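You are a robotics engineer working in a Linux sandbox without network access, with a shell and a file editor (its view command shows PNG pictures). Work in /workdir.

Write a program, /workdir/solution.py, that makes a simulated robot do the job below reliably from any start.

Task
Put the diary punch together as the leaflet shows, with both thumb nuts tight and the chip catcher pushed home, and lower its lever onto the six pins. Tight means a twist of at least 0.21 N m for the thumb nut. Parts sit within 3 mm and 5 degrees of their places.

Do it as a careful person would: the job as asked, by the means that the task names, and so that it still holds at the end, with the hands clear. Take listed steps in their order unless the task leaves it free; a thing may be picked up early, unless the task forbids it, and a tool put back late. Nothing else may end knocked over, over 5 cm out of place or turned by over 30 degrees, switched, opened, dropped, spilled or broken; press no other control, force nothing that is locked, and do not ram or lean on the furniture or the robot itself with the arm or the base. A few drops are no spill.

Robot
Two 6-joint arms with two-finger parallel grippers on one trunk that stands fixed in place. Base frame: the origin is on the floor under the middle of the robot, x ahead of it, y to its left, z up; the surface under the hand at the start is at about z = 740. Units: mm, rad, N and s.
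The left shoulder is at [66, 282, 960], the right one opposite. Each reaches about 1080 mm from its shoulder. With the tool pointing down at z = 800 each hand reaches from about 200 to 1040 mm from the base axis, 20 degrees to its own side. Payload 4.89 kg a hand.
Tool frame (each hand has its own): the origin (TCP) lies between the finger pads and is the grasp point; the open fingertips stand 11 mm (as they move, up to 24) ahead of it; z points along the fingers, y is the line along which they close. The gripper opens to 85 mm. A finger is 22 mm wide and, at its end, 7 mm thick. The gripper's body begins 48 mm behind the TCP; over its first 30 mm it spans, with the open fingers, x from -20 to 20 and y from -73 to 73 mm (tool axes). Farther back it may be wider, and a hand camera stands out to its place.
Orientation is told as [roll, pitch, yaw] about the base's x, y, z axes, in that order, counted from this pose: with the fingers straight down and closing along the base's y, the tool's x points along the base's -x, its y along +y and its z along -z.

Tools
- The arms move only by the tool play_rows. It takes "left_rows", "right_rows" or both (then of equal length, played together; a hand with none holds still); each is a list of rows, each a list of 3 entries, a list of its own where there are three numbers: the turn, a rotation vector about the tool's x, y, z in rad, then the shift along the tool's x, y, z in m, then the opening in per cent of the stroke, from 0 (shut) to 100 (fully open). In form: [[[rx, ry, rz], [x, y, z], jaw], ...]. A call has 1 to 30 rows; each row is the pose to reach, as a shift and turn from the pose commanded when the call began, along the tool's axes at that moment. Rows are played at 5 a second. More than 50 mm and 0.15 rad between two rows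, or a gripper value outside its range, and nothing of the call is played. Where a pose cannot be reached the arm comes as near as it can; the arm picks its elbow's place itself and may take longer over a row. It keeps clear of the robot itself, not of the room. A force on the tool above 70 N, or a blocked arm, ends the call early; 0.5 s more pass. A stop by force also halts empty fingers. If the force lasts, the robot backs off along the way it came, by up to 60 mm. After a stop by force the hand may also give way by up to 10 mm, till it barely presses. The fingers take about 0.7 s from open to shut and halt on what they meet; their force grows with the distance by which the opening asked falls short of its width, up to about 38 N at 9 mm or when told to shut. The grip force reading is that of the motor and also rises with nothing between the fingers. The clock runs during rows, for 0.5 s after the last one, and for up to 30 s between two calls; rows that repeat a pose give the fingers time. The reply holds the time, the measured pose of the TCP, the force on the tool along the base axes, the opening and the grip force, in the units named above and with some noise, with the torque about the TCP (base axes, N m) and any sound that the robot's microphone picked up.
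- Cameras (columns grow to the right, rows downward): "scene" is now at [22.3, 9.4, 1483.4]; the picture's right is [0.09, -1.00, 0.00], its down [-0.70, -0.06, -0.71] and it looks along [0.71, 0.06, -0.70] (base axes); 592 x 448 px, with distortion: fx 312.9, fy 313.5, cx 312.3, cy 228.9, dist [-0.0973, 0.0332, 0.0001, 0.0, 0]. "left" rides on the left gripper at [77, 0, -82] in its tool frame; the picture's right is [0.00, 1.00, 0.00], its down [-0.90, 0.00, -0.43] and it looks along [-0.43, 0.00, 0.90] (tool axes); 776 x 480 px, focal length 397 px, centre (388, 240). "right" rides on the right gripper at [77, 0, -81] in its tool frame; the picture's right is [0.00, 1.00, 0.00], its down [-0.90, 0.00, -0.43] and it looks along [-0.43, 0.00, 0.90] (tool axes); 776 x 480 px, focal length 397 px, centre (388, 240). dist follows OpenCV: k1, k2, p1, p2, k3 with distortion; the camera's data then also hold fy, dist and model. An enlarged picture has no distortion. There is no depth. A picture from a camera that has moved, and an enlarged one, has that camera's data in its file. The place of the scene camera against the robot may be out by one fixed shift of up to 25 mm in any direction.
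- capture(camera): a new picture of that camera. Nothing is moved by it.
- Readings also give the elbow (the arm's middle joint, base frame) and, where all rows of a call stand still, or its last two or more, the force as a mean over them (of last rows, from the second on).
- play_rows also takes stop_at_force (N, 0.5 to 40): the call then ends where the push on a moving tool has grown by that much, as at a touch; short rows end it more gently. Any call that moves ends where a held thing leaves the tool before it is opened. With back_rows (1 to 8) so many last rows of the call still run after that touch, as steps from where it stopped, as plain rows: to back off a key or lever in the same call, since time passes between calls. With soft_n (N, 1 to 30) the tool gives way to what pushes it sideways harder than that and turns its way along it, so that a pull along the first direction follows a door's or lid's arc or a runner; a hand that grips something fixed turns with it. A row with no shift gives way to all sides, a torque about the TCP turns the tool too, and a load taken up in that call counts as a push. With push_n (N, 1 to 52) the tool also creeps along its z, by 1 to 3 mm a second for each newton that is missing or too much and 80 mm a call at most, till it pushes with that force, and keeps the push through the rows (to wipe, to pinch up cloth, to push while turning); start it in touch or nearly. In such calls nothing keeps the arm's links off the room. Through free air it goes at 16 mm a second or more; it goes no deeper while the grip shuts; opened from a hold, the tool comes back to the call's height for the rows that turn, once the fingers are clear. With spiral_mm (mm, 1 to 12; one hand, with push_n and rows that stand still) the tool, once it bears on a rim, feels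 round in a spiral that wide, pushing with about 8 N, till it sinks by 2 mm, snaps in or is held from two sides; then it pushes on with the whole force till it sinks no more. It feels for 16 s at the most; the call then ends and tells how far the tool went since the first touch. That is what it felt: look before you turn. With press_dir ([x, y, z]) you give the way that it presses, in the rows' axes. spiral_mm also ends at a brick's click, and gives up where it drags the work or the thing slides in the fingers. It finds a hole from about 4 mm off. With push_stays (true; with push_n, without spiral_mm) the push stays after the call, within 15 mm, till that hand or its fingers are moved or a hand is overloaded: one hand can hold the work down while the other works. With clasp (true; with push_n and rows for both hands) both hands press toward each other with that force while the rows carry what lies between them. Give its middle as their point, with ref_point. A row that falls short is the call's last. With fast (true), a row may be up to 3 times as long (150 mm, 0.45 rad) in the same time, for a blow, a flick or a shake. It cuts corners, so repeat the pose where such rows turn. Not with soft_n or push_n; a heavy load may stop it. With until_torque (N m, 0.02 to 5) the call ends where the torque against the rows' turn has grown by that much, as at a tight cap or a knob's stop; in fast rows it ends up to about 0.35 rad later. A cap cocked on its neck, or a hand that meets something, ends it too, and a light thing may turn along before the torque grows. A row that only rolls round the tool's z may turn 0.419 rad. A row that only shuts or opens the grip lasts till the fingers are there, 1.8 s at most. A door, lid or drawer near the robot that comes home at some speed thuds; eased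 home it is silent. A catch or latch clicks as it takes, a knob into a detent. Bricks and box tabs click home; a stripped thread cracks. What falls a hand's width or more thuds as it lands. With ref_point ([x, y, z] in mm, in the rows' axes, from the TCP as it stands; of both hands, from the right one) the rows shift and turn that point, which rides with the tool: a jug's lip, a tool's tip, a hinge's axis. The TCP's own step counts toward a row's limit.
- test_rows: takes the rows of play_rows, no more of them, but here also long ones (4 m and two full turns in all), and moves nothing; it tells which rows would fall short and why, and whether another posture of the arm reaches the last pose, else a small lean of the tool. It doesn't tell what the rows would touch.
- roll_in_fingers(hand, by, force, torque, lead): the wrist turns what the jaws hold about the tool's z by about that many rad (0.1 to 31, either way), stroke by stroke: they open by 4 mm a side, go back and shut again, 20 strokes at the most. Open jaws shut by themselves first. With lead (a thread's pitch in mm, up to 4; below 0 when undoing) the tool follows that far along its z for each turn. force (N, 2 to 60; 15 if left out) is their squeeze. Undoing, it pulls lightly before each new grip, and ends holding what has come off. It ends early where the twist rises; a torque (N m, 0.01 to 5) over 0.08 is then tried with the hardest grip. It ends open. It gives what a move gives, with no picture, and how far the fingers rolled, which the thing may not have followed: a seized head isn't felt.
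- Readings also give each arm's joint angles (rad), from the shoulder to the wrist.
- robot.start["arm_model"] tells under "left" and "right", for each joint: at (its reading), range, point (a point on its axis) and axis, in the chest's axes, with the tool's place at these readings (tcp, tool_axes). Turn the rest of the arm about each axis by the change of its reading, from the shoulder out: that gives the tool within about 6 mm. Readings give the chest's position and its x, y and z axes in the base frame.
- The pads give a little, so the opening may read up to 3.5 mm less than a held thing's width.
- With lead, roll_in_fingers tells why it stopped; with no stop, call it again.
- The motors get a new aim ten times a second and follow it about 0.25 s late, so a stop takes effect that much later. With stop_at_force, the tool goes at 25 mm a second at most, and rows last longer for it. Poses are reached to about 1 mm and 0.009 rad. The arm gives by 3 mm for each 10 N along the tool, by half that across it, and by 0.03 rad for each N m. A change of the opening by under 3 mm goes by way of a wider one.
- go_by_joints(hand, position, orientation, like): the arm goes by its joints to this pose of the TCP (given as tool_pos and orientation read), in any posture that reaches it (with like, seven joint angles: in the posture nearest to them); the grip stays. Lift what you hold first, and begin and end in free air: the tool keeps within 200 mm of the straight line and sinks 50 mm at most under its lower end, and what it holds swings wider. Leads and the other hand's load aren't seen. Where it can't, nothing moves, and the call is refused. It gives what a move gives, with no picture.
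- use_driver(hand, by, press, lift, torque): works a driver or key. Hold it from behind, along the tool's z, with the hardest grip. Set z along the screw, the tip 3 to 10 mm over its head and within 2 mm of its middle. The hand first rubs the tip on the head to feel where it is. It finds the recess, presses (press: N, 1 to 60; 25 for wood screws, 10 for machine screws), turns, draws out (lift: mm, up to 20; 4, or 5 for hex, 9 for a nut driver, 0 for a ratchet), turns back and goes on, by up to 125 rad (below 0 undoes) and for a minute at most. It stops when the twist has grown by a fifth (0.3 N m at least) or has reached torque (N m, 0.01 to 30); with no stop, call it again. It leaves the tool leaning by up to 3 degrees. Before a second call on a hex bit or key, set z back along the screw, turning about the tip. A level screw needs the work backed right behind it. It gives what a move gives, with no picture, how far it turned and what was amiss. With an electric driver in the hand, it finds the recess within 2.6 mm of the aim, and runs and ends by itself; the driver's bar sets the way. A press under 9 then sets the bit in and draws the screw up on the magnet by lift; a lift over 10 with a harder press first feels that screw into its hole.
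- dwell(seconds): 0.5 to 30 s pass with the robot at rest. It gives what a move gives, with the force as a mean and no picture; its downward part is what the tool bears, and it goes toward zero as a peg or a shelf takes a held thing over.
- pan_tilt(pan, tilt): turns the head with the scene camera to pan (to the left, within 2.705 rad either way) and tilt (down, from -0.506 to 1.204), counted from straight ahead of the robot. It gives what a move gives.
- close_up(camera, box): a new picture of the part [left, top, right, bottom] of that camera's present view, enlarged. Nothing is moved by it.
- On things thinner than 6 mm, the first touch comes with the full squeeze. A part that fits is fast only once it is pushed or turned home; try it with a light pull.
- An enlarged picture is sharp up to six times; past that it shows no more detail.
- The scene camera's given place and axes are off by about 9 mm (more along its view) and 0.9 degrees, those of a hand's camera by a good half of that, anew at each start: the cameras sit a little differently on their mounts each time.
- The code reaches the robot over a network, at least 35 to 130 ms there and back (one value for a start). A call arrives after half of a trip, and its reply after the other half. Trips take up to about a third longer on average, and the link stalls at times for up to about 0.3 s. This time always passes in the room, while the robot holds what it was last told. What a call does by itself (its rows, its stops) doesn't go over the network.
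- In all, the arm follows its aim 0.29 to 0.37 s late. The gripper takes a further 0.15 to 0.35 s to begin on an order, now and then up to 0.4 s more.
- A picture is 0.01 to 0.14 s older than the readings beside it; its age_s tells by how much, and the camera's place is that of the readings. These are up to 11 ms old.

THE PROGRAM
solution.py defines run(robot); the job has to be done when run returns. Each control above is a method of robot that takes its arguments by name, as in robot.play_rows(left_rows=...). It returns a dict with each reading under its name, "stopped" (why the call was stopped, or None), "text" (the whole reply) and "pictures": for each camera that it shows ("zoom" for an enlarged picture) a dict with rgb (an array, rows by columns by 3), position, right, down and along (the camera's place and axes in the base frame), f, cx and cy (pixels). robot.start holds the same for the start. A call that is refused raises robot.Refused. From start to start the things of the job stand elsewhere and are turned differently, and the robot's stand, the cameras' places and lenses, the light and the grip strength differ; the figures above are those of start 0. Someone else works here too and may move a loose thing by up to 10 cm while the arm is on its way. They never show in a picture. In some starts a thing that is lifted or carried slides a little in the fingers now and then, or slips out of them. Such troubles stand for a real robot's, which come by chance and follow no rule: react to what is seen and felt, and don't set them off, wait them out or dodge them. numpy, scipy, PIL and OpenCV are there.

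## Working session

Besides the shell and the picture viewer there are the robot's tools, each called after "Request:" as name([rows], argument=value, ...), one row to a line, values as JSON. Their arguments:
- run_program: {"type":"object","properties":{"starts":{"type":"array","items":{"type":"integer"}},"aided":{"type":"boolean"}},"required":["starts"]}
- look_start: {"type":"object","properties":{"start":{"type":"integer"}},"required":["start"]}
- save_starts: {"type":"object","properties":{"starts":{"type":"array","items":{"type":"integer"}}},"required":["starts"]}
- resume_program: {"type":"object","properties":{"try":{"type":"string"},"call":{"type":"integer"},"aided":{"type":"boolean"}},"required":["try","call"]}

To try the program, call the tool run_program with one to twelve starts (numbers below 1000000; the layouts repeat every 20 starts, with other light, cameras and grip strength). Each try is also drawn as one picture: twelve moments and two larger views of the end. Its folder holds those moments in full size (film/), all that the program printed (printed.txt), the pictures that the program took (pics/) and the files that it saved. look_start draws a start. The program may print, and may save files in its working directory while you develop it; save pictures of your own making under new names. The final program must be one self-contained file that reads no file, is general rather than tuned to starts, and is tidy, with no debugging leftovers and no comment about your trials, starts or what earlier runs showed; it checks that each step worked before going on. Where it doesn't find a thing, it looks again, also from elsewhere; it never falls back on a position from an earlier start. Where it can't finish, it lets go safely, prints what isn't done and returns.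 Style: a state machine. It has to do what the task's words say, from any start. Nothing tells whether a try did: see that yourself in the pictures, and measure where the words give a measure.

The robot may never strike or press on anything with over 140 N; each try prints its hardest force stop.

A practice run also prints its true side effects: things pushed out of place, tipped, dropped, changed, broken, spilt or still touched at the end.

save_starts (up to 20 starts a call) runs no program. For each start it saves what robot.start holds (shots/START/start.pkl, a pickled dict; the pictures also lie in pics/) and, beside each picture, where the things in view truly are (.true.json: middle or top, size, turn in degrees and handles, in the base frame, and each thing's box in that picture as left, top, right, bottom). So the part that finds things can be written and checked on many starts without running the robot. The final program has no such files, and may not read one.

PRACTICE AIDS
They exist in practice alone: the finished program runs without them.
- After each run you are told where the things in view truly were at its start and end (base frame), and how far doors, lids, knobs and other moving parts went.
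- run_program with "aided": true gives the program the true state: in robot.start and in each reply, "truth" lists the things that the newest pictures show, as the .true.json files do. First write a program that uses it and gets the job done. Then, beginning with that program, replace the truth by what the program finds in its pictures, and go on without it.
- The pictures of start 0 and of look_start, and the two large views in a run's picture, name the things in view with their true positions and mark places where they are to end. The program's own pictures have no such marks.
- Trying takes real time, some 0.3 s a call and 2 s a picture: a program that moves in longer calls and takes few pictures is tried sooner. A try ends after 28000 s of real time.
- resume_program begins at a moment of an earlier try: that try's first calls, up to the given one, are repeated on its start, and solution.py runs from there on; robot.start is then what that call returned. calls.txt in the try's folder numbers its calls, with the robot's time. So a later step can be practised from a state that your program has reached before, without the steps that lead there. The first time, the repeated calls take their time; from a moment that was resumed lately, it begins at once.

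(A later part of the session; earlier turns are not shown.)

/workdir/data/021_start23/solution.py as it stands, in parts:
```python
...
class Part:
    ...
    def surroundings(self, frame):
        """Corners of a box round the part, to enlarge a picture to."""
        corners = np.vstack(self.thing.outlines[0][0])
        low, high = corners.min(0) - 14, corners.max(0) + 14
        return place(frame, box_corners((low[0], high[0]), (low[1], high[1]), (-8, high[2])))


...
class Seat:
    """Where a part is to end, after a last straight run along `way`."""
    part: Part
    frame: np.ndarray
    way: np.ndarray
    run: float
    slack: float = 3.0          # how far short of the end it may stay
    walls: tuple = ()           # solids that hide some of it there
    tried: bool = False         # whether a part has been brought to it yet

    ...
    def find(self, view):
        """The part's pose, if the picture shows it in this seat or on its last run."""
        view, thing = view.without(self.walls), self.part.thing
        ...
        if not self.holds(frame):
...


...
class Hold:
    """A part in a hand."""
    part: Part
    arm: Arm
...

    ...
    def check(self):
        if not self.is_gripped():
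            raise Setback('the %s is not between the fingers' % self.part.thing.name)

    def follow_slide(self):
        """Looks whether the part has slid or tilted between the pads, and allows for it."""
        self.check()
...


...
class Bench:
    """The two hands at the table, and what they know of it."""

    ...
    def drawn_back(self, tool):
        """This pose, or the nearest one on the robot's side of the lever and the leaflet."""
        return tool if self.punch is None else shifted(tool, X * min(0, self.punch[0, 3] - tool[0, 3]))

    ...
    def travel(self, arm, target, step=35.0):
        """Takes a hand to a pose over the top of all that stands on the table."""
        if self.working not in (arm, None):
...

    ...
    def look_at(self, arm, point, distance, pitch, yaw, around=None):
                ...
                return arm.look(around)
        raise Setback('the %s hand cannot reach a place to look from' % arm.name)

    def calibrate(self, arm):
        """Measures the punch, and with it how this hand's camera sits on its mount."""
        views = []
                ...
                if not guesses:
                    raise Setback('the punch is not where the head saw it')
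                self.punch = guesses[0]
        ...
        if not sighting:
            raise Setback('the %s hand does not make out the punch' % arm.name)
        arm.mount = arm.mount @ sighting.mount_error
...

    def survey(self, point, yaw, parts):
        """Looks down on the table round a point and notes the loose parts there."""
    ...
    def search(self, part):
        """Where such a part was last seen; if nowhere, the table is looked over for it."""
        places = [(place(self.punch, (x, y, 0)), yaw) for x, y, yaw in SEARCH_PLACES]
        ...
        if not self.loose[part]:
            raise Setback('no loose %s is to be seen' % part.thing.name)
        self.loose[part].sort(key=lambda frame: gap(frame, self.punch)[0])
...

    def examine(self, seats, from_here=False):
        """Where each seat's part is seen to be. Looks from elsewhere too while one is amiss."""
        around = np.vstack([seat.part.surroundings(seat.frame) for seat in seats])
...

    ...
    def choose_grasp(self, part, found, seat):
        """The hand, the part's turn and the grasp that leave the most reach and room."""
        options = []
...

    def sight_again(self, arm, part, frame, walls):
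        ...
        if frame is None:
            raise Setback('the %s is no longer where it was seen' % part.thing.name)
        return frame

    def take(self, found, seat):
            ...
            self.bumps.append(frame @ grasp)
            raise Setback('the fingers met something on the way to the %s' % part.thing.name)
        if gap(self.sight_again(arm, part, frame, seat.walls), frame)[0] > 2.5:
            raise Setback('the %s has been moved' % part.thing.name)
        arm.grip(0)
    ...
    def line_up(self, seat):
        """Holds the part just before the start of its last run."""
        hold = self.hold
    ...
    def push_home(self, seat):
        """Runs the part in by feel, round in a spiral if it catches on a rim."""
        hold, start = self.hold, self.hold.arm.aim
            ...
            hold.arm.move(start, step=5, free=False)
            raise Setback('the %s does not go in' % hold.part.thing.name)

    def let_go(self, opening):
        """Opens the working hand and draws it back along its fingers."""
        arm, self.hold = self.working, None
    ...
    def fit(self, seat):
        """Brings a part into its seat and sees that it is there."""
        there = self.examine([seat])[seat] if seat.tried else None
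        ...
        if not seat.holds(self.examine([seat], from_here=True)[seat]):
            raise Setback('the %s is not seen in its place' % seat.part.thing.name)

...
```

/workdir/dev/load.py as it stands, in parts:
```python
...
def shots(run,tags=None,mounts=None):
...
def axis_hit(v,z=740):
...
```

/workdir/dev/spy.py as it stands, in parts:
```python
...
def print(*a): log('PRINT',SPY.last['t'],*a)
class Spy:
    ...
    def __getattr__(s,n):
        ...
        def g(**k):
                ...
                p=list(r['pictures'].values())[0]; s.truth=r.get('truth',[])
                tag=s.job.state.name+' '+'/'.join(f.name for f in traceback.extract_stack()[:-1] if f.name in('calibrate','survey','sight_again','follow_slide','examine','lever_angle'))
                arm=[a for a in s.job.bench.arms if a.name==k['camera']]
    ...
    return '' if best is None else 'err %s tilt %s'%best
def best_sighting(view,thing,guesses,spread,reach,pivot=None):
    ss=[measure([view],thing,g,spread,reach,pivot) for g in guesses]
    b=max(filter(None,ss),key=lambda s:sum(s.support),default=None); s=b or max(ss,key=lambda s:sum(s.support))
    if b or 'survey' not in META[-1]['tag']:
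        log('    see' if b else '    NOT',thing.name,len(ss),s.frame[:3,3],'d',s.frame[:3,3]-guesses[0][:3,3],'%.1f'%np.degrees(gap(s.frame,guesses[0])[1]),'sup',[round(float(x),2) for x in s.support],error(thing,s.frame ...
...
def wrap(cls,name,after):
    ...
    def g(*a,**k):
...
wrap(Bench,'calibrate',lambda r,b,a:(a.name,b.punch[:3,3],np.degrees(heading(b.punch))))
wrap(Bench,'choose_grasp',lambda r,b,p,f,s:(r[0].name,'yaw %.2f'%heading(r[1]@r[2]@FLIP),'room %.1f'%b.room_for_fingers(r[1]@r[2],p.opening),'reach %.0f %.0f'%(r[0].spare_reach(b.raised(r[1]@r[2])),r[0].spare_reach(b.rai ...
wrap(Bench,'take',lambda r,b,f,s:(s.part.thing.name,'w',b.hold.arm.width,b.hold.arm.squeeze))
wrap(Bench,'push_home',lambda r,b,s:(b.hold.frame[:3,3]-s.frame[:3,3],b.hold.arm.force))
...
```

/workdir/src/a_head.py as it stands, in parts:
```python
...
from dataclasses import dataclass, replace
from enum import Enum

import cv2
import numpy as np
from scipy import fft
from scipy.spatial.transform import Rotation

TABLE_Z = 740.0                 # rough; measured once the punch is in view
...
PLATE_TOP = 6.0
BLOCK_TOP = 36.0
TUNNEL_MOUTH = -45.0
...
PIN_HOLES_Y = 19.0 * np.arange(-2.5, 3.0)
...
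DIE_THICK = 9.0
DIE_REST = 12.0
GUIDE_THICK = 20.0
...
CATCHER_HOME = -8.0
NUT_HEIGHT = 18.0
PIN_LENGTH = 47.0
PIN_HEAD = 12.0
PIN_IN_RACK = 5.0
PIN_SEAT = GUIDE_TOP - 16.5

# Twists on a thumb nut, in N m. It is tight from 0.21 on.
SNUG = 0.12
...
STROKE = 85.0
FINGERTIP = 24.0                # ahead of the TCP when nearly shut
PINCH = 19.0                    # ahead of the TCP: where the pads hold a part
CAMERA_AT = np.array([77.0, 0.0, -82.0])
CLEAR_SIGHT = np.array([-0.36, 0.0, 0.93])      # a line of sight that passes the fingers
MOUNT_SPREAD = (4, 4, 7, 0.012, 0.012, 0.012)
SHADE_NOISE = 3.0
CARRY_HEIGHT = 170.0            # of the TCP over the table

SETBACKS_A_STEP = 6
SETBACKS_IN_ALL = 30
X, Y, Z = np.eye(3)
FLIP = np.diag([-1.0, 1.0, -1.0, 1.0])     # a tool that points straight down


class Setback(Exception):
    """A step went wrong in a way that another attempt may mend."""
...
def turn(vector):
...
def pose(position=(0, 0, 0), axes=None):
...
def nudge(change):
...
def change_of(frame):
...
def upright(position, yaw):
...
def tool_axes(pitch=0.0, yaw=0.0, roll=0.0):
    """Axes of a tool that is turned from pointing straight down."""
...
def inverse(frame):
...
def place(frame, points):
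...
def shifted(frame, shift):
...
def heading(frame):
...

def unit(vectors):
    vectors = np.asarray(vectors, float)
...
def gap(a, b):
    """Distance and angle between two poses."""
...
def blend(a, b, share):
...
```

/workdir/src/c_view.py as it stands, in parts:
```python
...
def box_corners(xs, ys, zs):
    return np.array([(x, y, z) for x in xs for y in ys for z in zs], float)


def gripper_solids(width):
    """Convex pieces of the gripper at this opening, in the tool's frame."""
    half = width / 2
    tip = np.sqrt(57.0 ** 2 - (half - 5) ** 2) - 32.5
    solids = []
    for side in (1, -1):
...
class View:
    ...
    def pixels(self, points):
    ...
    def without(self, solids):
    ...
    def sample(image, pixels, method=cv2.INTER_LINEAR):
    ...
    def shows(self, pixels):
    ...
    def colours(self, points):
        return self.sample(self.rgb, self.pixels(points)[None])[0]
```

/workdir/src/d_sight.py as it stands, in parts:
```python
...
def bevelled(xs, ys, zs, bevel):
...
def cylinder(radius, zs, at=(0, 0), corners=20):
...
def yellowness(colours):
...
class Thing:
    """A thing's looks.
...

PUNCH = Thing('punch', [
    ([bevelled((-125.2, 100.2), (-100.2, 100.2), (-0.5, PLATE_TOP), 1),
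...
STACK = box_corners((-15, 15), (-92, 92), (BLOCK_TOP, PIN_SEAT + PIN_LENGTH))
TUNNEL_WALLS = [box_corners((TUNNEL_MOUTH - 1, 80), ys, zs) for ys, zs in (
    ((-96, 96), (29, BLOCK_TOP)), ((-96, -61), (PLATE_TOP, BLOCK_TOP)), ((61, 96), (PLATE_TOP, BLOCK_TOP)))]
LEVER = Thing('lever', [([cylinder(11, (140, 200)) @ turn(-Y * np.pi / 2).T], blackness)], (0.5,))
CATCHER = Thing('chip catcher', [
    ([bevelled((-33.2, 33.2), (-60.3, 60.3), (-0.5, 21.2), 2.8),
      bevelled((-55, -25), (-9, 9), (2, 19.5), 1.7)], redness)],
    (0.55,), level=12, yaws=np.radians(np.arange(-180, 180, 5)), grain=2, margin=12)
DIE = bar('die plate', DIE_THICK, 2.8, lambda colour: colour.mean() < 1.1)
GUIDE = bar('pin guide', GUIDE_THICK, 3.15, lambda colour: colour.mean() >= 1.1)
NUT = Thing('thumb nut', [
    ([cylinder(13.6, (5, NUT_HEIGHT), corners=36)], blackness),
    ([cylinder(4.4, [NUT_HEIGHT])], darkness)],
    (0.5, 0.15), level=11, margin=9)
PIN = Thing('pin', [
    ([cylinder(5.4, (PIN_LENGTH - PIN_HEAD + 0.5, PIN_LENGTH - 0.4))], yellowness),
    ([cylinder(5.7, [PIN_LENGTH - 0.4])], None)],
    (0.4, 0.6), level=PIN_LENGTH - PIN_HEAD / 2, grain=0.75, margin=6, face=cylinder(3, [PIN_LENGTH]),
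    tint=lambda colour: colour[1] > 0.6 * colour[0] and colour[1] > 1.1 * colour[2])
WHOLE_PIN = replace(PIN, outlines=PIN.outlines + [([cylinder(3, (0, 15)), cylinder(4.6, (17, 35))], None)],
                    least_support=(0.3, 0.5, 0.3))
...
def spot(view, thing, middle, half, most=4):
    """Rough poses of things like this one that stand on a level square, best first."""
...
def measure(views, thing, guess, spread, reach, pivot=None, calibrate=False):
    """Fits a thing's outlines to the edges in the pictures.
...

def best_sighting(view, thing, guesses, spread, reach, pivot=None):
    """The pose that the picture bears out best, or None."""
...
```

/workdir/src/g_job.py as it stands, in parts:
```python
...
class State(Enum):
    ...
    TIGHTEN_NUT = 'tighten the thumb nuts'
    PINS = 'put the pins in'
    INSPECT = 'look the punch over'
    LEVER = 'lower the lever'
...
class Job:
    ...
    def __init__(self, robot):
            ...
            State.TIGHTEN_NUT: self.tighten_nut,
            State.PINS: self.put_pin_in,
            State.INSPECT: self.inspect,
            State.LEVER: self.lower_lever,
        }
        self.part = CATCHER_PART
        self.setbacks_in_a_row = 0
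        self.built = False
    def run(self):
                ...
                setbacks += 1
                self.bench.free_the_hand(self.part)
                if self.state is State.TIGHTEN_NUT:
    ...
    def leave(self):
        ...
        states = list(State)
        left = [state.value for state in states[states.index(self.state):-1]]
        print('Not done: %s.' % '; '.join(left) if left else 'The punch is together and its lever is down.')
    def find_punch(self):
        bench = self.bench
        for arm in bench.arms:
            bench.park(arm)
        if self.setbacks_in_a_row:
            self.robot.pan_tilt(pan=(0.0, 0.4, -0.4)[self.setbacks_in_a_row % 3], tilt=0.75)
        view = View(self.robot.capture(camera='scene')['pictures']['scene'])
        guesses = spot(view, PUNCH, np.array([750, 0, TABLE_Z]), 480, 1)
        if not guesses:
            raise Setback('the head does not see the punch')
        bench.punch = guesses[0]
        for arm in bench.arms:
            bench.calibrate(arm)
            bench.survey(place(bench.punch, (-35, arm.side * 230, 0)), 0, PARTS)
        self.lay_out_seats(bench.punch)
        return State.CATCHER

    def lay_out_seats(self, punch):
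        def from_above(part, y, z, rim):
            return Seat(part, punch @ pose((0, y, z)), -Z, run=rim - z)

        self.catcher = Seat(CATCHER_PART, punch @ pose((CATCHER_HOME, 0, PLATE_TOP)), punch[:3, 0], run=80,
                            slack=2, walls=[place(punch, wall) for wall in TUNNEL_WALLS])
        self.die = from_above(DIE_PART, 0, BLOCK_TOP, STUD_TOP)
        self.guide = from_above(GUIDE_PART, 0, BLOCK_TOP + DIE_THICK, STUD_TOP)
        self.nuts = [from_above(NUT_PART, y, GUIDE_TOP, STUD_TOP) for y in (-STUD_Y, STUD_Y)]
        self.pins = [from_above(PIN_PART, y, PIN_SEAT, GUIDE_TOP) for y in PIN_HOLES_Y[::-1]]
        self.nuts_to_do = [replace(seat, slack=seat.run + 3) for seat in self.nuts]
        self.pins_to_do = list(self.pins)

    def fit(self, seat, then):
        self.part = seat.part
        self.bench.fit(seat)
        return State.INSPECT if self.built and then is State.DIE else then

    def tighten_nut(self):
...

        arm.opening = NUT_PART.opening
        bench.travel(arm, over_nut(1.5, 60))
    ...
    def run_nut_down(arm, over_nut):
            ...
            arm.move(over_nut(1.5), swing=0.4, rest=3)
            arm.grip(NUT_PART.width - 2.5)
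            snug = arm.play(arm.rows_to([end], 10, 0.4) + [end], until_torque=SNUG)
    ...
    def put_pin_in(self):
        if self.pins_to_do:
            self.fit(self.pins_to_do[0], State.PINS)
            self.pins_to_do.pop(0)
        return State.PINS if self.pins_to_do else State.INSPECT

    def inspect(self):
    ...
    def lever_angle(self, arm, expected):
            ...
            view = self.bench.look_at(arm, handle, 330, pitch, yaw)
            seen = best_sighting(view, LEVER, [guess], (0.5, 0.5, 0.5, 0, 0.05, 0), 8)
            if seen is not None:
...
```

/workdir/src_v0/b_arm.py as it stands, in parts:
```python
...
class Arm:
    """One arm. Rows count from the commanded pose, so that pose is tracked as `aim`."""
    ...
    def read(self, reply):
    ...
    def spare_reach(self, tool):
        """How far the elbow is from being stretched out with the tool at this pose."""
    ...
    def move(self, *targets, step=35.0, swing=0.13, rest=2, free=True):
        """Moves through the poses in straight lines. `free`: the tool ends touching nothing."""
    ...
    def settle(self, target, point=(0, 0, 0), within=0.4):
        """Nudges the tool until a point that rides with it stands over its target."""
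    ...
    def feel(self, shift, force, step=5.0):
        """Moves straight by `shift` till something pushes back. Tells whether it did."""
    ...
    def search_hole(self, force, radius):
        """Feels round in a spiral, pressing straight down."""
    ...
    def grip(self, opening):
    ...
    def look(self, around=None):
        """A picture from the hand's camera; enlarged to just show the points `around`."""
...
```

```bash
cd /workdir && python3 - <<'E'
p='src/a_head.py'; s=open(p).read()
s=s.replace("from enum import Enum\n","from enum import Enum\nfrom itertools import product\n").replace("from scipy import fft\n","from scipy import fft, ndimage\n")
s=s.replace("PIN_IN_RACK = 5.0\n","PIN_IN_RACK = 5.0\nRACK_TOP = 19.0\nRACK_MARGIN = 21.0              # from the outer pins to its edge\n")
s=s.replace("FINGERTIP = 24.0                # ahead of the TCP when nearly shut\n","")
s=s.replace("FLIP = np.diag([-1.0, 1.0, -1.0, 1.0])     # a tool that points straight down\n","FLIP = np.diag([-1.0, 1.0, -1.0, 1.0])     # a tool that points straight down\nMIRROR = np.diag([1.0, -1.0, 1.0, 1.0])\n")
s=s.replace('''def unit(vectors):''','''def tool_yaw(tool):
    return heading(tool @ FLIP)


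def unit(vectors):''')
open(p,'w').write(s)

p='src/c_view.py'; s=open(p).read()
s=s.replace('''    return np.array([(x, y, z) for x in xs for y in ys for z in zs], float)
''','''    return np.array(list(product(xs, ys, zs)), float)


def fingertip(width):
    """How far ahead of the TCP the fingers end at this opening."""
    return np.sqrt(57.0 ** 2 - (width / 2 - 5) ** 2) - 32.5
''')
s=s.replace('''    half = width / 2
    tip = np.sqrt(57.0 ** 2 - (half - 5) ** 2) - 32.5
''','''    half, tip = width / 2, fingertip(width)
''')
s=s.replace('''        return self.sample(self.rgb, self.pixels(points)[None])[0]
''','''        return self.sample(self.rgb, self.pixels(points)[None])[0]
''')
open(p,'w').write(s)

p='src/d_sight.py'; s=open(p).read()
a=s.index("PUNCH = Thing("); b=s.index("TUNNEL_WALLS")
s=s[:a]+'''PUNCH_SOLIDS = [bevelled((-125.2, 100.2), (-100.2, 100.2), (-0.5, PLATE_TOP), 1),
                bevelled((TUNNEL_MOUTH, 80.2), (-96.2, 96.2), (0, BLOCK_TOP), 0.4),
                bevelled((52.2, 78), (20.4, 31.9), (0, 112.7), 2),
                bevelled((52.2, 78), (-31.9, -20.4), (0, 112.7), 2)]
PUNCH = Thing('punch', [
    (PUNCH_SOLIDS, blueness),
    ([box_corners((-7.6, 7.6), (-62, 62), [BLOCK_TOP])], darkness),
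    ([cylinder(4.2, [6.5], (-112.3, y)) for y in (-88.2, 88.2)], redness)],
    (0.6, 0, 0), level=15, yaws=np.radians(np.arange(-42, 43, 3)), grain=4, margin=30)
'''+s[b:]
a=s.index("WHOLE_PIN"); b=s.index("# -----",a)
s=s[:a]+'''PIN_SHAFT = ([cylinder(3, (0, 15)), cylinder(4.8, (17, 35))], None)
HELD_PIN = replace(PIN, outlines=PIN.outlines + [PIN_SHAFT], least_support=(0.3, 0.5, 0.3))
LYING_PIN = replace(PIN, outlines=[PIN.outlines[0], PIN_SHAFT], least_support=(0.4, 0.35))


'''+s[b:]
a=s.index("def best_sighting")
s=s[:a]+'''def best_sighting(views, thing, guesses, spread, reach, pivot=None):
    """The pose that the pictures bear out best, or None."""
    sightings = [measure(views, thing, guess, spread, reach, pivot) for guess in guesses]
    best = max(filter(None, sightings), key=lambda sighting: sum(sighting.support), default=None)
    return best.frame if best else None


def resting_near(view, thing, guess):
    """The pose of a thing that rests near this guess and as high, or None."""
    return best_sighting([view], thing, [guess], (4, 4, 0.3, 0, 0, 0.08), 5, pose(guess[:3, 3]))


def has_tint(view, thing, frame):
    if thing.tint is None:
        return True
    brightness = np.median(view.rgb.mean(-1)[view.clear > 0])
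    return thing.tint(np.median(view.colours(place(frame, thing.face)), 0) / brightness)


def all_standing(view, thing, middle, most):
    """The poses of all such things that the picture shows on a level round `middle`."""
    frames = [resting_near(view, thing, guess) for guess in spot(view, thing, middle, 260, most)]
    return [frame for frame in frames if frame is not None and has_tint(view, thing, frame)]


def pin_heads(view, middle):
    """Points on the lines of sight to what look like the brass heads of pins."""
    heads = [place(frame, Z * PIN.level) for frame in spot(view, PIN, middle + Z * (15 - PIN.level), 260, 8)]
    return [head for head in heads if yellowness(view.colours([head])[0]) > BRASS - 15]


def pin_frame(head, axis):
    """The pose of a pin that is not upright, with its y downward."""
    down = unit(axis * axis[2] - Z)
    return pose(head - PIN.level * axis, np.array([np.cross(down, axis), down, axis]).T)


def pin_pose(views, near):
    """The pose of a pin with its head over this point of the table, however it lies, or None."""
    steps, heights = np.arange(-30, 31, 2), np.arange(-10, 90, 2)
    points = near + box_corners(steps, steps, heights).reshape(len(steps), -1, 3)
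    votes = sum(yellowness(view.sample(view.rgb, view.pixels(points))) > BRASS for view in views)
    votes = ndimage.gaussian_filter(votes.reshape(len(steps), len(steps), -1) ** 3.0, 2)
    head = points.reshape(-1, 3)[votes.argmax()]
    guesses = [pin_frame(head, turn(Z * yaw) @ turn(-Y * rise) @ X)
               for yaw in np.radians(np.arange(0, 360, 15)) for rise in (-0.4, 0, 0.4, 0.8)]
    lying = best_sighting(views, LYING_PIN, guesses, (3, 3, 4, 0.15, 0.15, 0.15), 5, pose(head))
    if lying is not None:
        return pin_frame(place(lying, Z * PIN.level), lying[:3, 2])
    return best_sighting(views, PIN, [pose((*head[:2], near[2] + PIN_IN_RACK))], (3, 3, 0.3, 0, 0, 0), 5)


'''
open(p,'w').write(s)
p='src/a_head.py'; s=open(p).read()
s=s.replace("SHADE_NOISE = 3.0\n","").replace("SETBACKS_A_STEP","# Shades in the pictures.\nSHADE_NOISE = 3.0\nBRASS = 80.0                    # the yellowness that tells a pin's head from wood\n\nSETBACKS_A_STEP")
open(p,'w').write(s)
E
cat > src/e_parts.py <<'E'
# --------------------------------------------------------------------------
# The parts and their seats
# --------------------------------------------------------------------------

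@dataclass
class Grasp:
    """A way for the right hand to hold a part."""
    tool: np.ndarray            # in the part's frame
    width: float
    opening: float
    cost: float = 0.0


@dataclass(eq=False)
class Part:
    """A kind of loose part, and how it is handled."""
    thing: Thing
    bulk: np.ndarray
    grasps: list
    touch: float                # the force at which it counts as having met something
    count: int = 1
    floors: tuple = (0.0,)      # heights over the table at which it may stand
    turns: tuple = (0.0,)       # about its z, that leave it the same
    mirrored: bool = True       # whether the left hand's grasps mirror the right one's
    when_held: Thing = None

    def grasps_for(self, arm):
        if arm.side < 0 or not self.mirrored:
            return self.grasps
        return [replace(grasp, tool=MIRROR @ grasp.tool @ MIRROR) for grasp in self.grasps]

    def surroundings(self, frame):
        """Corners of a box round the part, to enlarge a picture to."""
        low, high = self.bulk.min(0) - 12, self.bulk.max(0) + 12
        return place(frame, box_corners(*zip(low, high)))


def pinching(point, lean=0.0, yaw=0.0):
    axes = tool_axes(-lean, yaw)
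    return pose(point - PINCH * axes[:, 2], axes)


def fallen_pin_grasps():
    """From above: across the pin anywhere along it, or else by its two ends."""
    grasps = []
    for flip, along, skew, aside in product((0, np.pi), (41, 46, 31, 22, 13), (0, -0.3, 0.3), (0, -4, 4)):
        tool = pinching((0, -0.8, along), np.pi / 2, np.pi / 2) @ upright((0, aside, 0), flip + skew)
        grasps.append(Grasp(tool, 11, 24, abs(along - 41) / 8 + 15 * abs(skew) + abs(aside)))
    for flip, skew, aside in product((-0.5 * np.pi, 0.5 * np.pi), np.arange(-3, 4) / 10, np.arange(-3, 4) * 2.5):
        tool = pinching((0, 1.9, PIN_LENGTH / 2), np.pi / 2, np.pi / 2) @ upright((0, 0, 0), flip + skew)
        if abs(aside) + abs(skew) * PIN_LENGTH / 2 < 11.5:
            grasps.append(Grasp(tool @ pose(X * aside), PIN_LENGTH, 58, 14 + 10 * abs(skew) + abs(aside)))
    return grasps


CATCHER_PART = Part(CATCHER, box_corners((-55, 33), (-60, 60), (0, 21)),
                    [Grasp(pinching((-48.5, 0, 11), lean=0.3), 18, 36)], touch=15, floors=(0.0, PLATE_TOP))
DIE_PART = Part(DIE, box_corners((-15, 15), (-92, 92), (0, DIE_THICK)),
                [Grasp(pinching((0, y, 6), yaw=np.pi / 2), 30, 40, abs(y)) for y in (0, -16, 16)],
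                touch=6, floors=(DIE_REST, 0.0), turns=(0, np.pi))
GUIDE_PART = Part(GUIDE, box_corners((-15, 15), (-92, 92), (0, GUIDE_THICK)),
                  [Grasp(pinching((0, y, z), yaw=np.pi / 2), 30, 40, abs(y) + z)
                   for y in (0, -16, 16) for z in (10, 18.5)],
                  touch=6, floors=(0.0, DIE_REST), turns=(0, np.pi))
NUT_PART = Part(NUT, cylinder(14, (0, NUT_HEIGHT)), [Grasp(pinching((0, 0, 12), 0.3, 0.5), NUT_WIDTH, NUT_OPENING)],
                touch=4, count=2, floors=(0.0, PLATE_TOP, RACK_TOP), turns=np.arange(-1.5, 1.6, 0.25))
PIN_PART = Part(PIN, cylinder(6.5, (0, PIN_LENGTH)), [Grasp(pinching((0, 0, 39), 0.35, np.pi / 2), 12, 28)],
                touch=3, count=6, floors=(PIN_IN_RACK,), when_held=HELD_PIN)
PARTS = (CATCHER_PART, DIE_PART, GUIDE_PART, NUT_PART, PIN_PART)

# A fallen pin is first laid on the free table. From there the hand takes it with a lean
# that lets it be put in upright.
FALLEN_PIN = replace(PIN_PART, thing=LYING_PIN, grasps=fallen_pin_grasps(), mirrored=False, when_held=LYING_PIN)
LAID_PIN = replace(FALLEN_PIN, grasps=[Grasp(pinching((0, -6.9, 38.8), 0.61, np.pi / 2), 12, 26)],
                   when_held=HELD_PIN)
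LAYING_PLACE = pin_frame(np.array([-180.0, -190.0, 6.0]), unit((-0.63, 0.78, 0.04)))


@dataclass(eq=False)
class Seat:
    """Where a part is to end, after a last straight run along `way`."""
    part: Part
    frame: np.ndarray
    way: np.ndarray
    run: float
    slack: float = 3.0          # how far short of the end it may stay
    walls: tuple = ()           # solids that hide some of it there
    tried: bool = False         # whether a part has been brought to it yet

    def before(self, distance):
        return shifted(self.frame, -distance * self.way)

    def short_by(self, frame):
        return (self.frame[:3, 3] - frame[:3, 3]) @ self.way

    def holds(self, frame):
        if frame is None:
            return False
        short = self.short_by(frame)
        aside, askew = gap(self.before(short), frame)
        return -3 < short < self.slack and aside < 3 and askew < np.radians(5)

    def find(self, view):
        """The part's pose, if the picture shows it in this seat or on its last run."""
        views, thing = [view.without(self.walls)], self.part.thing
        spread = (*(1 + 3 * np.abs(self.frame[:3, :3].T @ self.way)), 0, 0, 0.01)
        frame = best_sighting(views, thing, [self.frame], spread, 4)
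        if not self.holds(frame):
            guesses = [self.before(distance) for distance in np.arange(0, self.run + 4, 4)]
            frame = best_sighting(views, thing, guesses, spread, 4)
        on_its_run = replace(self, slack=self.run + 4).holds(frame)
        return frame if on_its_run else None


@dataclass(eq=False)
class Hold:
    """A part in a hand."""
    part: Part
    arm: Arm
    grasp: Grasp
    offset: np.ndarray          # its pose in the tool's frame
    origin: np.ndarray          # where it was taken from

    @property
    def frame(self):
        return self.arm.tool @ self.offset

    def tool_for(self, frame):
        return frame @ inverse(self.offset)

    def is_gripped(self):
        return abs(self.arm.width - self.grasp.width) < 5.5

    def check(self):
        if not self.is_gripped():
            raise Setback('the %s is not between the fingers' % self.part.thing.name)

    def follow_slide(self):
        """Looks whether the part has slid or tilted between the pads, and allows for it."""
        self.check()
        views = [self.arm.look(self.part.surroundings(self.frame))]
        thing, pads = self.part.when_held or self.part.thing, self.arm.tool @ pose(Z * PINCH)
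        spread = (3, 0.3, 3, 0.005, 0.1, 0.005)
        seen = best_sighting(views, thing, [self.frame], spread, 6, pads)
        if seen is None:
            slides = [nudge((x, 0, z, 0, tilt, 0)) for x, z, tilt in product((-6, 0, 6), (0, 6), (-0.2, 0, 0.2))]
            guesses = [pads @ slide @ inverse(pads) @ self.frame for slide in slides]
            seen = best_sighting(views, thing, guesses, spread, 4, pads)
        if seen is not None:
            distance, angle = gap(seen, self.frame)
            if distance > 1.5 or angle > np.radians(3):
                self.offset = inverse(self.arm.tool) @ seen


E
cat > src/f_bench.py <<'E'
# --------------------------------------------------------------------------
# Getting about, looking and handling
# --------------------------------------------------------------------------

# Distance, pitch and the left hand's yaw of the views that things are looked at in.
CALIBRATION_VIEWS = ((320, 0.1, 0), (270, 0.15, -1.5), (270, -0.65, -0.2), (280, -0.1, 0.7))
SEAT_VIEWS = ((230, -0.4, 0), (220, 0.1, 0), (220, -0.2, -1.2))
FALLEN_PIN_VIEWS = ((230, 0, 1.3), (230, 0, 0), (230, -0.1, -1.4))
# Places round the punch to look over, with the left hand's yaw.
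SEARCH_PLACES = ((-35, 230, 0), (-35, -230, 0), (-170, 0, 0), (0, 260, -1.0), (0, -260, -1.0),
                 (0, -40, -1.3), (-140, 380, 0), (-140, -380, 0))


def room_between(points, solid):
    """How far, seen from above, those points stay out of a solid that are lower than its top."""
    low = points[points[:, 2] < solid[:, 2].max() - 1.5, :2]
    corners = cv2.convexHull(solid[:, :2].astype(np.float32))[:, 0]
    outward = unit((np.roll(corners, -1, 0) - corners)[:, ::-1] * (1, -1))
    return (low @ outward.T - (outward * corners).sum(1)).max(1).min(initial=np.inf)


def finger_points(opening):
    half, tip = opening / 2, fingertip(opening)
    return np.vstack([box_corners((-11, 0, 11), (-half - thick, -half, half, half + thick), [tip - back])
                      for back, thick in ((0, 8), (16, 11), (38, 32))])


class Bench:
    """The two hands at the table, and what they know of it."""

    def __init__(self, robot):
        self.robot = robot
        self.arms = [Arm(robot, 'right'), Arm(robot, 'left')]
        self.working = None
        self.hold = None
        self.punch = None
        self.rack = []
        self.loose = {part: [] for part in PARTS + (LAID_PIN,)}
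        self.last_seen = {}
        self.seated = []
        self.bumps = []

    # Getting about

    def raised(self, tool):
        table = TABLE_Z if self.punch is None else self.punch[2, 3]
        return shifted(tool, Z * max(0, table + CARRY_HEIGHT - tool[2, 3]))

    def drawn_back(self, tool):
        """This pose, or the nearest one on the robot's side of the lever and the leaflet."""
        return tool if self.punch is None else shifted(tool, X * min(0, self.punch[0, 3] - tool[0, 3]))

    def way_to(self, arm, target):
        start, end = self.raised(arm.aim), self.raised(target)
        way = [start, self.drawn_back(start), self.drawn_back(end), end, target]
        if abs(tool_yaw(start) - tool_yaw(end)) > 2.4:
            way.insert(2, pose(blend(way[1], way[2], 0.5)[:3, 3] - 60 * X, tool_axes()))
        elif gap(start, end)[0] < 90:
            del way[1:3]
        return way

    def travel(self, arm, target, step=35.0):
        """Takes a hand to a pose over the top of all that stands on the table."""
        if self.working not in (arm, None):
            self.park(self.working)
        self.working = arm
        arm.move(*self.way_to(arm, target), step=step)

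    def park(self, arm):
        arm.opening = STROKE
        arm.move(*self.way_to(arm, pose((540, arm.side * 430, 1000), tool_axes())))
        self.working = None

    def nearer_arm(self, point):
        return max(self.arms, key=lambda arm: arm.spare_reach(pose(point, tool_axes())))

    # Looking

    def look_at(self, arm, point, distance, pitch, yaw, around=None):
        for lean in np.arange(0, 0.8, 0.04):
            axes = turn(-Y * lean) @ tool_axes(pitch, yaw * arm.side)
            tool = pose(point - axes @ (CAMERA_AT + distance * CLEAR_SIGHT), axes)
            if min(arm.spare_reach(tool), arm.spare_reach(self.raised(tool))) > 20:
                arm.opening = STROKE
                self.travel(arm, tool)
                return arm.look(around)
        raise Setback('the %s hand cannot reach a place to look from' % arm.name)

    def calibrate(self, arm):
        """Measures the punch, and with it how this hand's camera sits on its mount."""
        views = []
        for viewpoint in CALIBRATION_VIEWS:
            views.append(self.look_at(arm, place(self.punch, (-15, 0, 20)), *viewpoint))
            if len(views) == 1:
                guesses = spot(views[0], PUNCH, self.punch[:3, 3], 300, 1)
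                if not guesses:
                    raise Setback('the punch is not where the head saw it')
                self.punch = guesses[0]
        sighting = measure(views, PUNCH, self.punch, (10, 10, 5, 0, 0, 0.05), 14, calibrate=True)
        if not sighting:
            raise Setback('the %s hand does not make out the punch' % arm.name)
        arm.mount = arm.mount @ sighting.mount_error
        self.punch = sighting.frame

    def on_table(self, point):
        return np.array([point[0], point[1], self.punch[2, 3]])

    def seated_solids(self):
        return [place(seat.frame, seat.part.bulk) for seat in self.seated if seat.part is not CATCHER_PART]

    def overview(self, point, yaw):
        """A picture of the table round a point, less the parts that are in place, and its middle."""
        point = self.drawn_back(pose(self.on_table(point)))[:3, 3]
        view = self.look_at(self.nearer_arm(point), point, 380, 0.2, yaw)
        return view.without(self.seated_solids()), point

    def overviews(self, part):
        """Overviews of more and more of the table, from where such a part was last seen."""
        last = self.last_seen.get(part, self.punch)[:3, 3]
        places = [(place(self.punch, (x, y, 0)), yaw) for x, y, yaw in SEARCH_PLACES]
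        places.sort(key=lambda entry: np.linalg.norm(entry[0] - last))
        return (self.overview(point, yaw) for point, yaw in [(last, 0)] + places)

    def note_loose(self, part, view, middle):
        for floor in part.floors:
            found = all_standing(view, part.thing, middle + Z * floor, part.count + 3)
            if found:
                known = [old for old in self.loose[part] if all(gap(old, new)[0] > 15 for new in found)]
                self.loose[part] = found + known
                return

    def note_rack(self):
        """The rack is known from the pins that stand in it."""
        if self.loose[PIN_PART]:
            pins = np.array([frame[:2, 3] for frame in self.loose[PIN_PART]], np.float32)
            middle, size, angle = cv2.minAreaRect(pins)
            corners = cv2.boxPoints((middle, tuple(side + 2 * RACK_MARGIN for side in size), angle))
            self.rack = [np.array([self.on_table(corner) + Z * RACK_TOP for corner in corners])]

    def search(self, part):
        """Where such a part was last seen; if nowhere, the table is looked over for it."""
        if not self.loose[part]:
            for view, middle in self.overviews(part):
                self.note_loose(part, view, middle)
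                if self.loose[part]:
                    break
            else:
                raise Setback('no loose %s is to be seen' % part.thing.name)
        self.loose[part].sort(key=lambda frame: gap(frame, self.punch)[0])
        self.last_seen[part] = self.loose[part].pop(0)
        return self.last_seen[part]

    def measure_pin(self, point):
        """The pose of a pin with its head about here, seen from three sides, or None."""
        point = self.on_table(point)
        around = point + box_corners((-55, 55), (-55, 55), (0, 40))
        arm = self.nearer_arm(point)
        return pin_pose([self.look_at(arm, point + 20 * Z, *viewpoint, around).without(self.seated_solids())
                         for viewpoint in FALLEN_PIN_VIEWS], point)

    def search_stray_pin(self):
        ruled_out = []
        for view, middle in self.overviews(PIN_PART):
            for head in sorted(pin_heads(view, middle), key=lambda head: head[0]):
                is_new = all(np.linalg.norm(head - other) > 25 for other in ruled_out)
                if is_new and head[0] < self.punch[0, 3] + 125:
                    frame = self.measure_pin(head)
                    if frame is not None:
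                        return frame
                    ruled_out.append(head)
        raise Setback('no loose pin is to be seen')

    def examine(self, seats, from_here=False):
        """Where each seat's part is seen to be. Looks from elsewhere too while one is amiss."""
        around = np.vstack([seat.part.surroundings(seat.frame) for seat in seats])
        middle = around.mean(0) + 20 * Z
        arm = self.working if from_here else self.nearer_arm(middle)
        frames = dict.fromkeys(seats)
        for viewpoint in [None] * from_here + list(SEAT_VIEWS):
            view = self.look_at(arm, middle, *viewpoint, around) if viewpoint else arm.look(around)
            for seat in seats:
                frame = None if seat.holds(frames[seat]) else seat.find(view)
                frames[seat] = frames[seat] if frame is None else frame
            if all(seat.holds(frames[seat]) for seat in seats):
                break
        return frames

    # Handling

    def choose_grasp(self, part, found, goal):
        """The hand, the part's turn and the grasp that leave the most reach and room."""
        obstacles = [place(self.punch, solid) for solid in PUNCH_SOLIDS] + self.rack + self.seated_solids()
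        obstacles += [place(frame, other.bulk) for other in PARTS for frame in self.loose[other]]
        obstacles.append(place(found, box_corners((-300, 300), (-300, 300), (-300, 300))) * (1, 1, 0)
                         + Z * self.punch[2, 3])

        def merit(arm, frame, grasp):
            pick, put = frame @ grasp.tool, goal @ grasp.tool
            reach = min(arm.spare_reach(self.raised(tool)) for tool in (pick, put))
            wrung = max(abs(tool_yaw(tool)) for tool in (pick, put))
            fingers = place(pick, finger_points(grasp.opening))
            room = min(room_between(fingers, solid) for solid in obstacles)
            bumps = sum(np.dot(gap(pick, bump), (0.15, 2)) < 1 for bump in self.bumps)
            own_side = arm.side * (found[1, 3] - self.punch[1, 3]) > 0
            return (3 * min(reach, 20) - 100 * max(wrung - 2.5, 0) + 30 * own_side - 4 * gap(pick, put)[1]
                    + 10 * np.clip(room - 1.5, -8, 0) + np.clip(room, 0, 10) - 40 * bumps - grasp.cost)

        return max(((arm, found @ upright((0, 0, 0), yaw), grasp) for arm in self.arms
                    for yaw in part.turns for grasp in part.grasps_for(arm)), key=lambda option: merit(*option))

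    def sight_again(self, part, frame, walls):
        view = self.working.look(part.surroundings(frame)).without(walls)
        frame = resting_near(view, part.thing, frame)
        if frame is None:
            raise Setback('the %s is no longer where it was seen' % part.thing.name)
        return frame

    def take(self, part, found, seat):
        """Closes a hand on a part, in a way that suits this seat."""
        arm, frame, grasp = self.choose_grasp(part, found, seat.frame)
        arm.opening = grasp.opening
        self.travel(arm, shifted(frame @ grasp.tool, 60 * Z))
        frame = self.sight_again(part, frame, seat.walls)
        tool = frame @ grasp.tool
        arm.move(shifted(tool, 45 * Z))
        if arm.feel(-45 * Z, 6) and arm.tool[2, 3] > tool[2, 3] + 2:
            self.bumps.append(tool)
            raise Setback('the fingers met something on the way to the %s' % part.thing.name)
        if gap(self.sight_again(part, frame, seat.walls), frame)[0] > 3:
            raise Setback('the %s has been moved' % part.thing.name)
        arm.grip(0)
        left_free = change_of(inverse(arm.tool) @ tool) * (1, 0, 1, 0, 1, 0)
        self.hold = Hold(part, arm, grasp, nudge(left_free) @ inverse(grasp.tool), frame)
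        self.hold.check()

    def carry(self, frame):
        hold = self.hold
        hold.arm.move(shifted(hold.arm.aim, 40 * Z), step=15)
        hold.check()
        self.travel(hold.arm, hold.tool_for(frame), step=25)

    def line_up(self, seat):
        """Holds the part just before the start of its last run."""
        hold = self.hold
        start = hold.tool_for(seat.before(seat.run + 4))
        hold.arm.move(shifted(start, Z * (hold.arm.aim[2, 3] - start[2, 3])), shifted(start, 6 * Z), step=10)
        if seat.way @ Z:
            hold.arm.move(start, step=10)
            hold.arm.settle(start, hold.offset[:3, 3])
        else:
            hold.arm.settle(shifted(start, 6 * Z), hold.offset[:3, 3])
            hold.arm.feel(-10 * Z, 3, step=3)
            hold.arm.move(shifted(hold.arm.aim, 1.5 * Z))
        hold.check()

    def push_home(self, seat):
        """Runs the part in by feel, round in a spiral if it catches on a rim."""
        hold, start = self.hold, self.hold.arm.aim
        hold.arm.feel(seat.way * (seat.short_by(hold.frame) + 6), hold.part.touch, step=3)
        if seat.short_by(hold.frame) > seat.slack and seat.way @ Z:
            hold.arm.search_hole(1.7 * hold.part.touch, 4)
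        hold.check()
        if seat.short_by(hold.frame) > seat.slack:
            hold.arm.move(start, step=5, free=False)
            raise Setback('the %s does not go in' % hold.part.thing.name)

    def let_go(self, opening=None):
        """Opens the working hand and draws it back along its fingers."""
        arm, hold, self.hold = self.working, self.hold, None
        arm.grip(opening or hold.grasp.opening)
        arm.move(shifted(arm.aim, -55 * arm.aim[:3, 2]), step=20)

    def seen_at(self, seat):
        """The pose of a part that has been left in this seat or short of it, or None."""
        return self.examine([seat])[seat] if seat.tried else None

    def fit(self, seat, part):
        """Brings a part into its seat and sees that it is there."""
        there = self.seen_at(seat)
        if not seat.holds(there):
            if there is None:
                self.take(part, self.search(part), seat)
                self.carry(shifted(seat.before(seat.run), 25 * Z - 32 * self.punch[:3, 0]))
                self.hold.follow_slide()
                seat.tried = True
                self.line_up(seat)
            else:
                self.take(seat.part, there, seat)
            self.push_home(seat)
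            self.let_go()
            if not seat.holds(self.examine([seat], from_here=True)[seat]):
                raise Setback('the %s is not seen in its place' % seat.part.thing.name)
        self.seated.append(seat)

    def set_down(self, frame):
        """Puts what is held down at this pose, by feel, and lets go."""
        seat = Seat(self.hold.part, frame, -Z, run=RACK_TOP - PIN_IN_RACK, slack=4)
        self.carry(seat.before(40))
        self.line_up(seat)
        self.push_home(seat)
        self.let_go()

    def free_the_hand(self):
        """After a setback: puts back what is held, and lets go."""
        arm = self.working
        if self.hold and self.hold.is_gripped():
            with suppress(Setback, self.robot.Refused):
                self.set_down(self.hold.origin)
                return
        if arm:
            with suppress(Setback, self.robot.Refused):
                self.let_go(float(np.clip(arm.width + 12, arm.opening, STROKE)))


E
python3 - <<'E'
p='/workdir/src/a_head.py'; s=open(p).read()
s=s.replace("NUT_HEIGHT = 18.0\n","NUT_HEIGHT = 18.0\nNUT_WIDTH = 27.0\nNUT_OPENING = 37.0\n")
open(p,'w').write(s)
p='/workdir/src/g_job.py'; s=open(p).read()
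s=s.replace("    PINS = 'put the pins in'\n","    STRAY_PIN = 'pick up a stray pin'\n    PINS = 'put the pins in'\n")
s=s.replace("            State.PINS: self.put_pin_in,\n","            State.STRAY_PIN: self.pick_up_stray_pin,\n            State.PINS: self.put_pin_in,\n")
s=s.replace("        self.part = CATCHER_PART\n","").replace("free_the_hand(self.part)","free_the_hand()")
s=s.replace('''            bench.survey(place(bench.punch, (-35, arm.side * 230, 0)), 0, PARTS)
''','''            view, middle = bench.overview(place(bench.punch, (-35, arm.side * 230, 0)), 0)
            for part in PARTS:
                bench.note_loose(part, view, middle)
        bench.note_rack()
''')
s=s.replace('''        self.part = seat.part
        self.bench.fit(seat)
''','''        self.bench.fit(seat, seat.part)
''')
s=s.replace("NUT_PART.opening","NUT_OPENING").replace("NUT_PART.width","NUT_WIDTH")
s=s.replace('''        if self.pins_to_do:
            self.fit(self.pins_to_do[0], State.PINS)
            self.pins_to_do.pop(0)
        return State.PINS if self.pins_to_do else State.INSPECT
''','''        bench = self.bench
        if not self.pins_to_do:
            return State.INSPECT
        seat, part = self.pins_to_do[0], LAID_PIN if bench.loose[LAID_PIN] else PIN_PART
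        if not bench.loose[part] and bench.seen_at(seat) is None:
            return State.STRAY_PIN
        bench.fit(seat, part)
        self.pins_to_do.pop(0)
        return State.PINS

    def pick_up_stray_pin(self):
        """Finds a pin that is not known to stand in the rack, and makes it ready to be taken."""
        bench = self.bench
        laid = bench.punch @ LAYING_PLACE

        def lies_ready(frame):
            return frame is not None and np.all(np.less(gap(frame, laid), (45, 0.45)))

        frame = bench.search_stray_pin()
        if frame[2, 2] > 0.98:
            bench.loose[PIN_PART].append(frame)
            return State.PINS
        if not lies_ready(frame):
            bench.take(FALLEN_PIN, frame, Seat(FALLEN_PIN, laid, -Z, run=0))
            bench.set_down(laid)
            frame = bench.measure_pin(place(laid, Z * PIN.level))
            if not lies_ready(frame):
                raise Setback('the pin has not stayed where it was laid')
        bench.loose[LAID_PIN].append(frame)
        return State.PINS
''')
s=s.replace("best_sighting(view, LEVER","best_sighting([view], LEVER")
s=s.replace("for state in states[states.index(self.state):-1]]","for state in states[states.index(self.state):-1] if state is not State.STRAY_PIN]")
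open(p,'w').write(s)
p='/workdir/dev/spy.py'; s=open(p).read()
s=s.replace("def best_sighting(view,thing","def best_sighting(views,thing").replace("measure([view],thing","measure(views,thing")
s=s.replace("('calibrate','survey','sight_again'","('calibrate','overview','measure_pin','sight_again'").replace("'survey' not in","'overview' not in")
a=s.index("wrap(Bench,'choose_grasp'"); b=s.index("\n",a)
s=s[:a]+"wrap(Bench,'choose_grasp',lambda r,b,p,f,g:(r[0].name,'yaw %.2f %.2f'%(tool_yaw(r[1]@r[2].tool),tool_yaw(g@r[2].tool)),'w',r[2].width,'cost %.1f'%r[2].cost,'reach %.0f %.0f'%(r[0].spare_reach(b.raised(r[1]@r[2].tool)),r[0].spare_reach(b.raised(g@r[2].tool)))))\nwrap(Bench,'measure_pin',lambda r,b,p:(p,None if r is None else (place(r,Z*23.5),r[:3,2].round(2).tolist()),[(t['centre'],t['yaw'],t['tilt']) for t in SPY.truth if 'punch pin' in t['name'] and t['centre'][2]<805]))"+s[b:]
s=s.replace("lambda r,b,f,s:(s.part.thing.name","lambda r,b,p,f,s:(p.thing.name")
open(p,'w').write(s)
E
cat > /tmp/a.py <<'E'
exec(open('/workdir/dev/load.py').read())
print(len(FALLEN_PIN.grasps), tool_yaw(LAYING_PLACE@LAID_PIN.grasps[0].tool), (LAYING_PLACE@LAID_PIN.grasps[0].tool).round(2))
for run,idx in (('020_start17',None),('021_start23',None),('021_start26',None)):
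    vs=shots(run,['PINS survey'])
    v=vs[-1] if run!='021_start23' else vs[0]
    seated=[pose((815,50+y,788.5)) for y in PIN_HOLES_Y]
    for v in vs[-7:]:
        w=v.without([place(f,PIN_PART.bulk) for f in seated])
        hs=pin_heads(w,axis_hit(v)); print(run,v.i,[(h[:2].round().tolist(),round(float(yellowness(v.colours([h])[0])))) for h in hs])
    hs=[h for h in pin_heads(vs[-7].without([place(f,PIN_PART.bulk) for f in seated]),axis_hit(vs[-7])) if h[0]<940]
    for h in hs:
        t0=time.time(); ws=[v for v in vs[-7:] if v.shows(v.pixels(h)[None,None])[0,0]][:4]; f=pin_pose(ws,h*[1,1,0]+740*Z); print('  ',len(ws),None if f is None else (place(f,Z*23.5),f[:3,2]),time.time()-t0)
E
python3 /tmp/a.py
```

```text
164 2.250210132202745 [[   0.38   -0.78    0.5  -187.95]
 [  -0.47   -0.63   -0.62 -180.16]
 [   0.8    -0.     -0.61   24.3 ]
 [   0.      0.      0.      1.  ]]
020_start17 110 [([852.0, -103.0], 78)]
020_start17 111 [([858.0, -110.0], 96), ([887.0, 32.0], 82), ([887.0, 57.0], 84), ([887.0, 82.0], 78)]
020_start17 112 []
020_start17 113 []
020_start17 114 []
020_start17 115 []
020_start17 119 []
   3 (array([ 860.87, -115.13,  748.18]), array([-0.54,  0.32,  0.78])) 3.8746337890625
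021_start23 73 []
021_start23 74 []
021_start23 75 []
021_start23 76 [([849.0, -63.0], 69)]
021_start23 77 []
021_start23 78 []
021_start23 79 []
021_start26 39 [([888.0, -187.0], 82), ([817.0, -174.0], 91), ([817.0, -218.0], 88), ([867.0, -177.0], 102), ([871.0, -218.0], 90)]
021_start26 50 [([887.0, -188.0], 69), ([847.0, -195.0], 91), ([871.0, -210.0], 91)]
021_start26 52 [([888.0, -187.0], 65), ([846.0, -195.0], 87), ([870.0, -211.0], 90)]
021_start26 57 [([847.0, -194.0], 86)]
021_start26 59 [([887.0, -187.0], 67), ([846.0, -195.0], 89)]
021_start26 60 [([846.0, -193.0], 88), ([888.0, -188.0], 75)]
021_start26 62 [([888.0, -188.0], 66), ([847.0, -195.0], 87)]
   4 (array([ 888.32, -204.77,  748.36]), array([ 0.1,  1. , -0. ])) 4.872455596923828
   4 (array([ 838.61, -210.17,  752.  ]), array([0.38, 0.87, 0.33])) 4.886282205581665
   4 (array([ 838.58, -210.17,  752.15]), array([0.38, 0.87, 0.33])) 4.867747068405151
   4 (array([ 892.08, -204.22,  737.74]), array([ 0.14,  0.99, -0.06])) 4.892224073410034
   4 (array([ 902.55, -183.28,  752.35]), array([-0.97, -0.26,  0.  ])) 4.849940776824951
```

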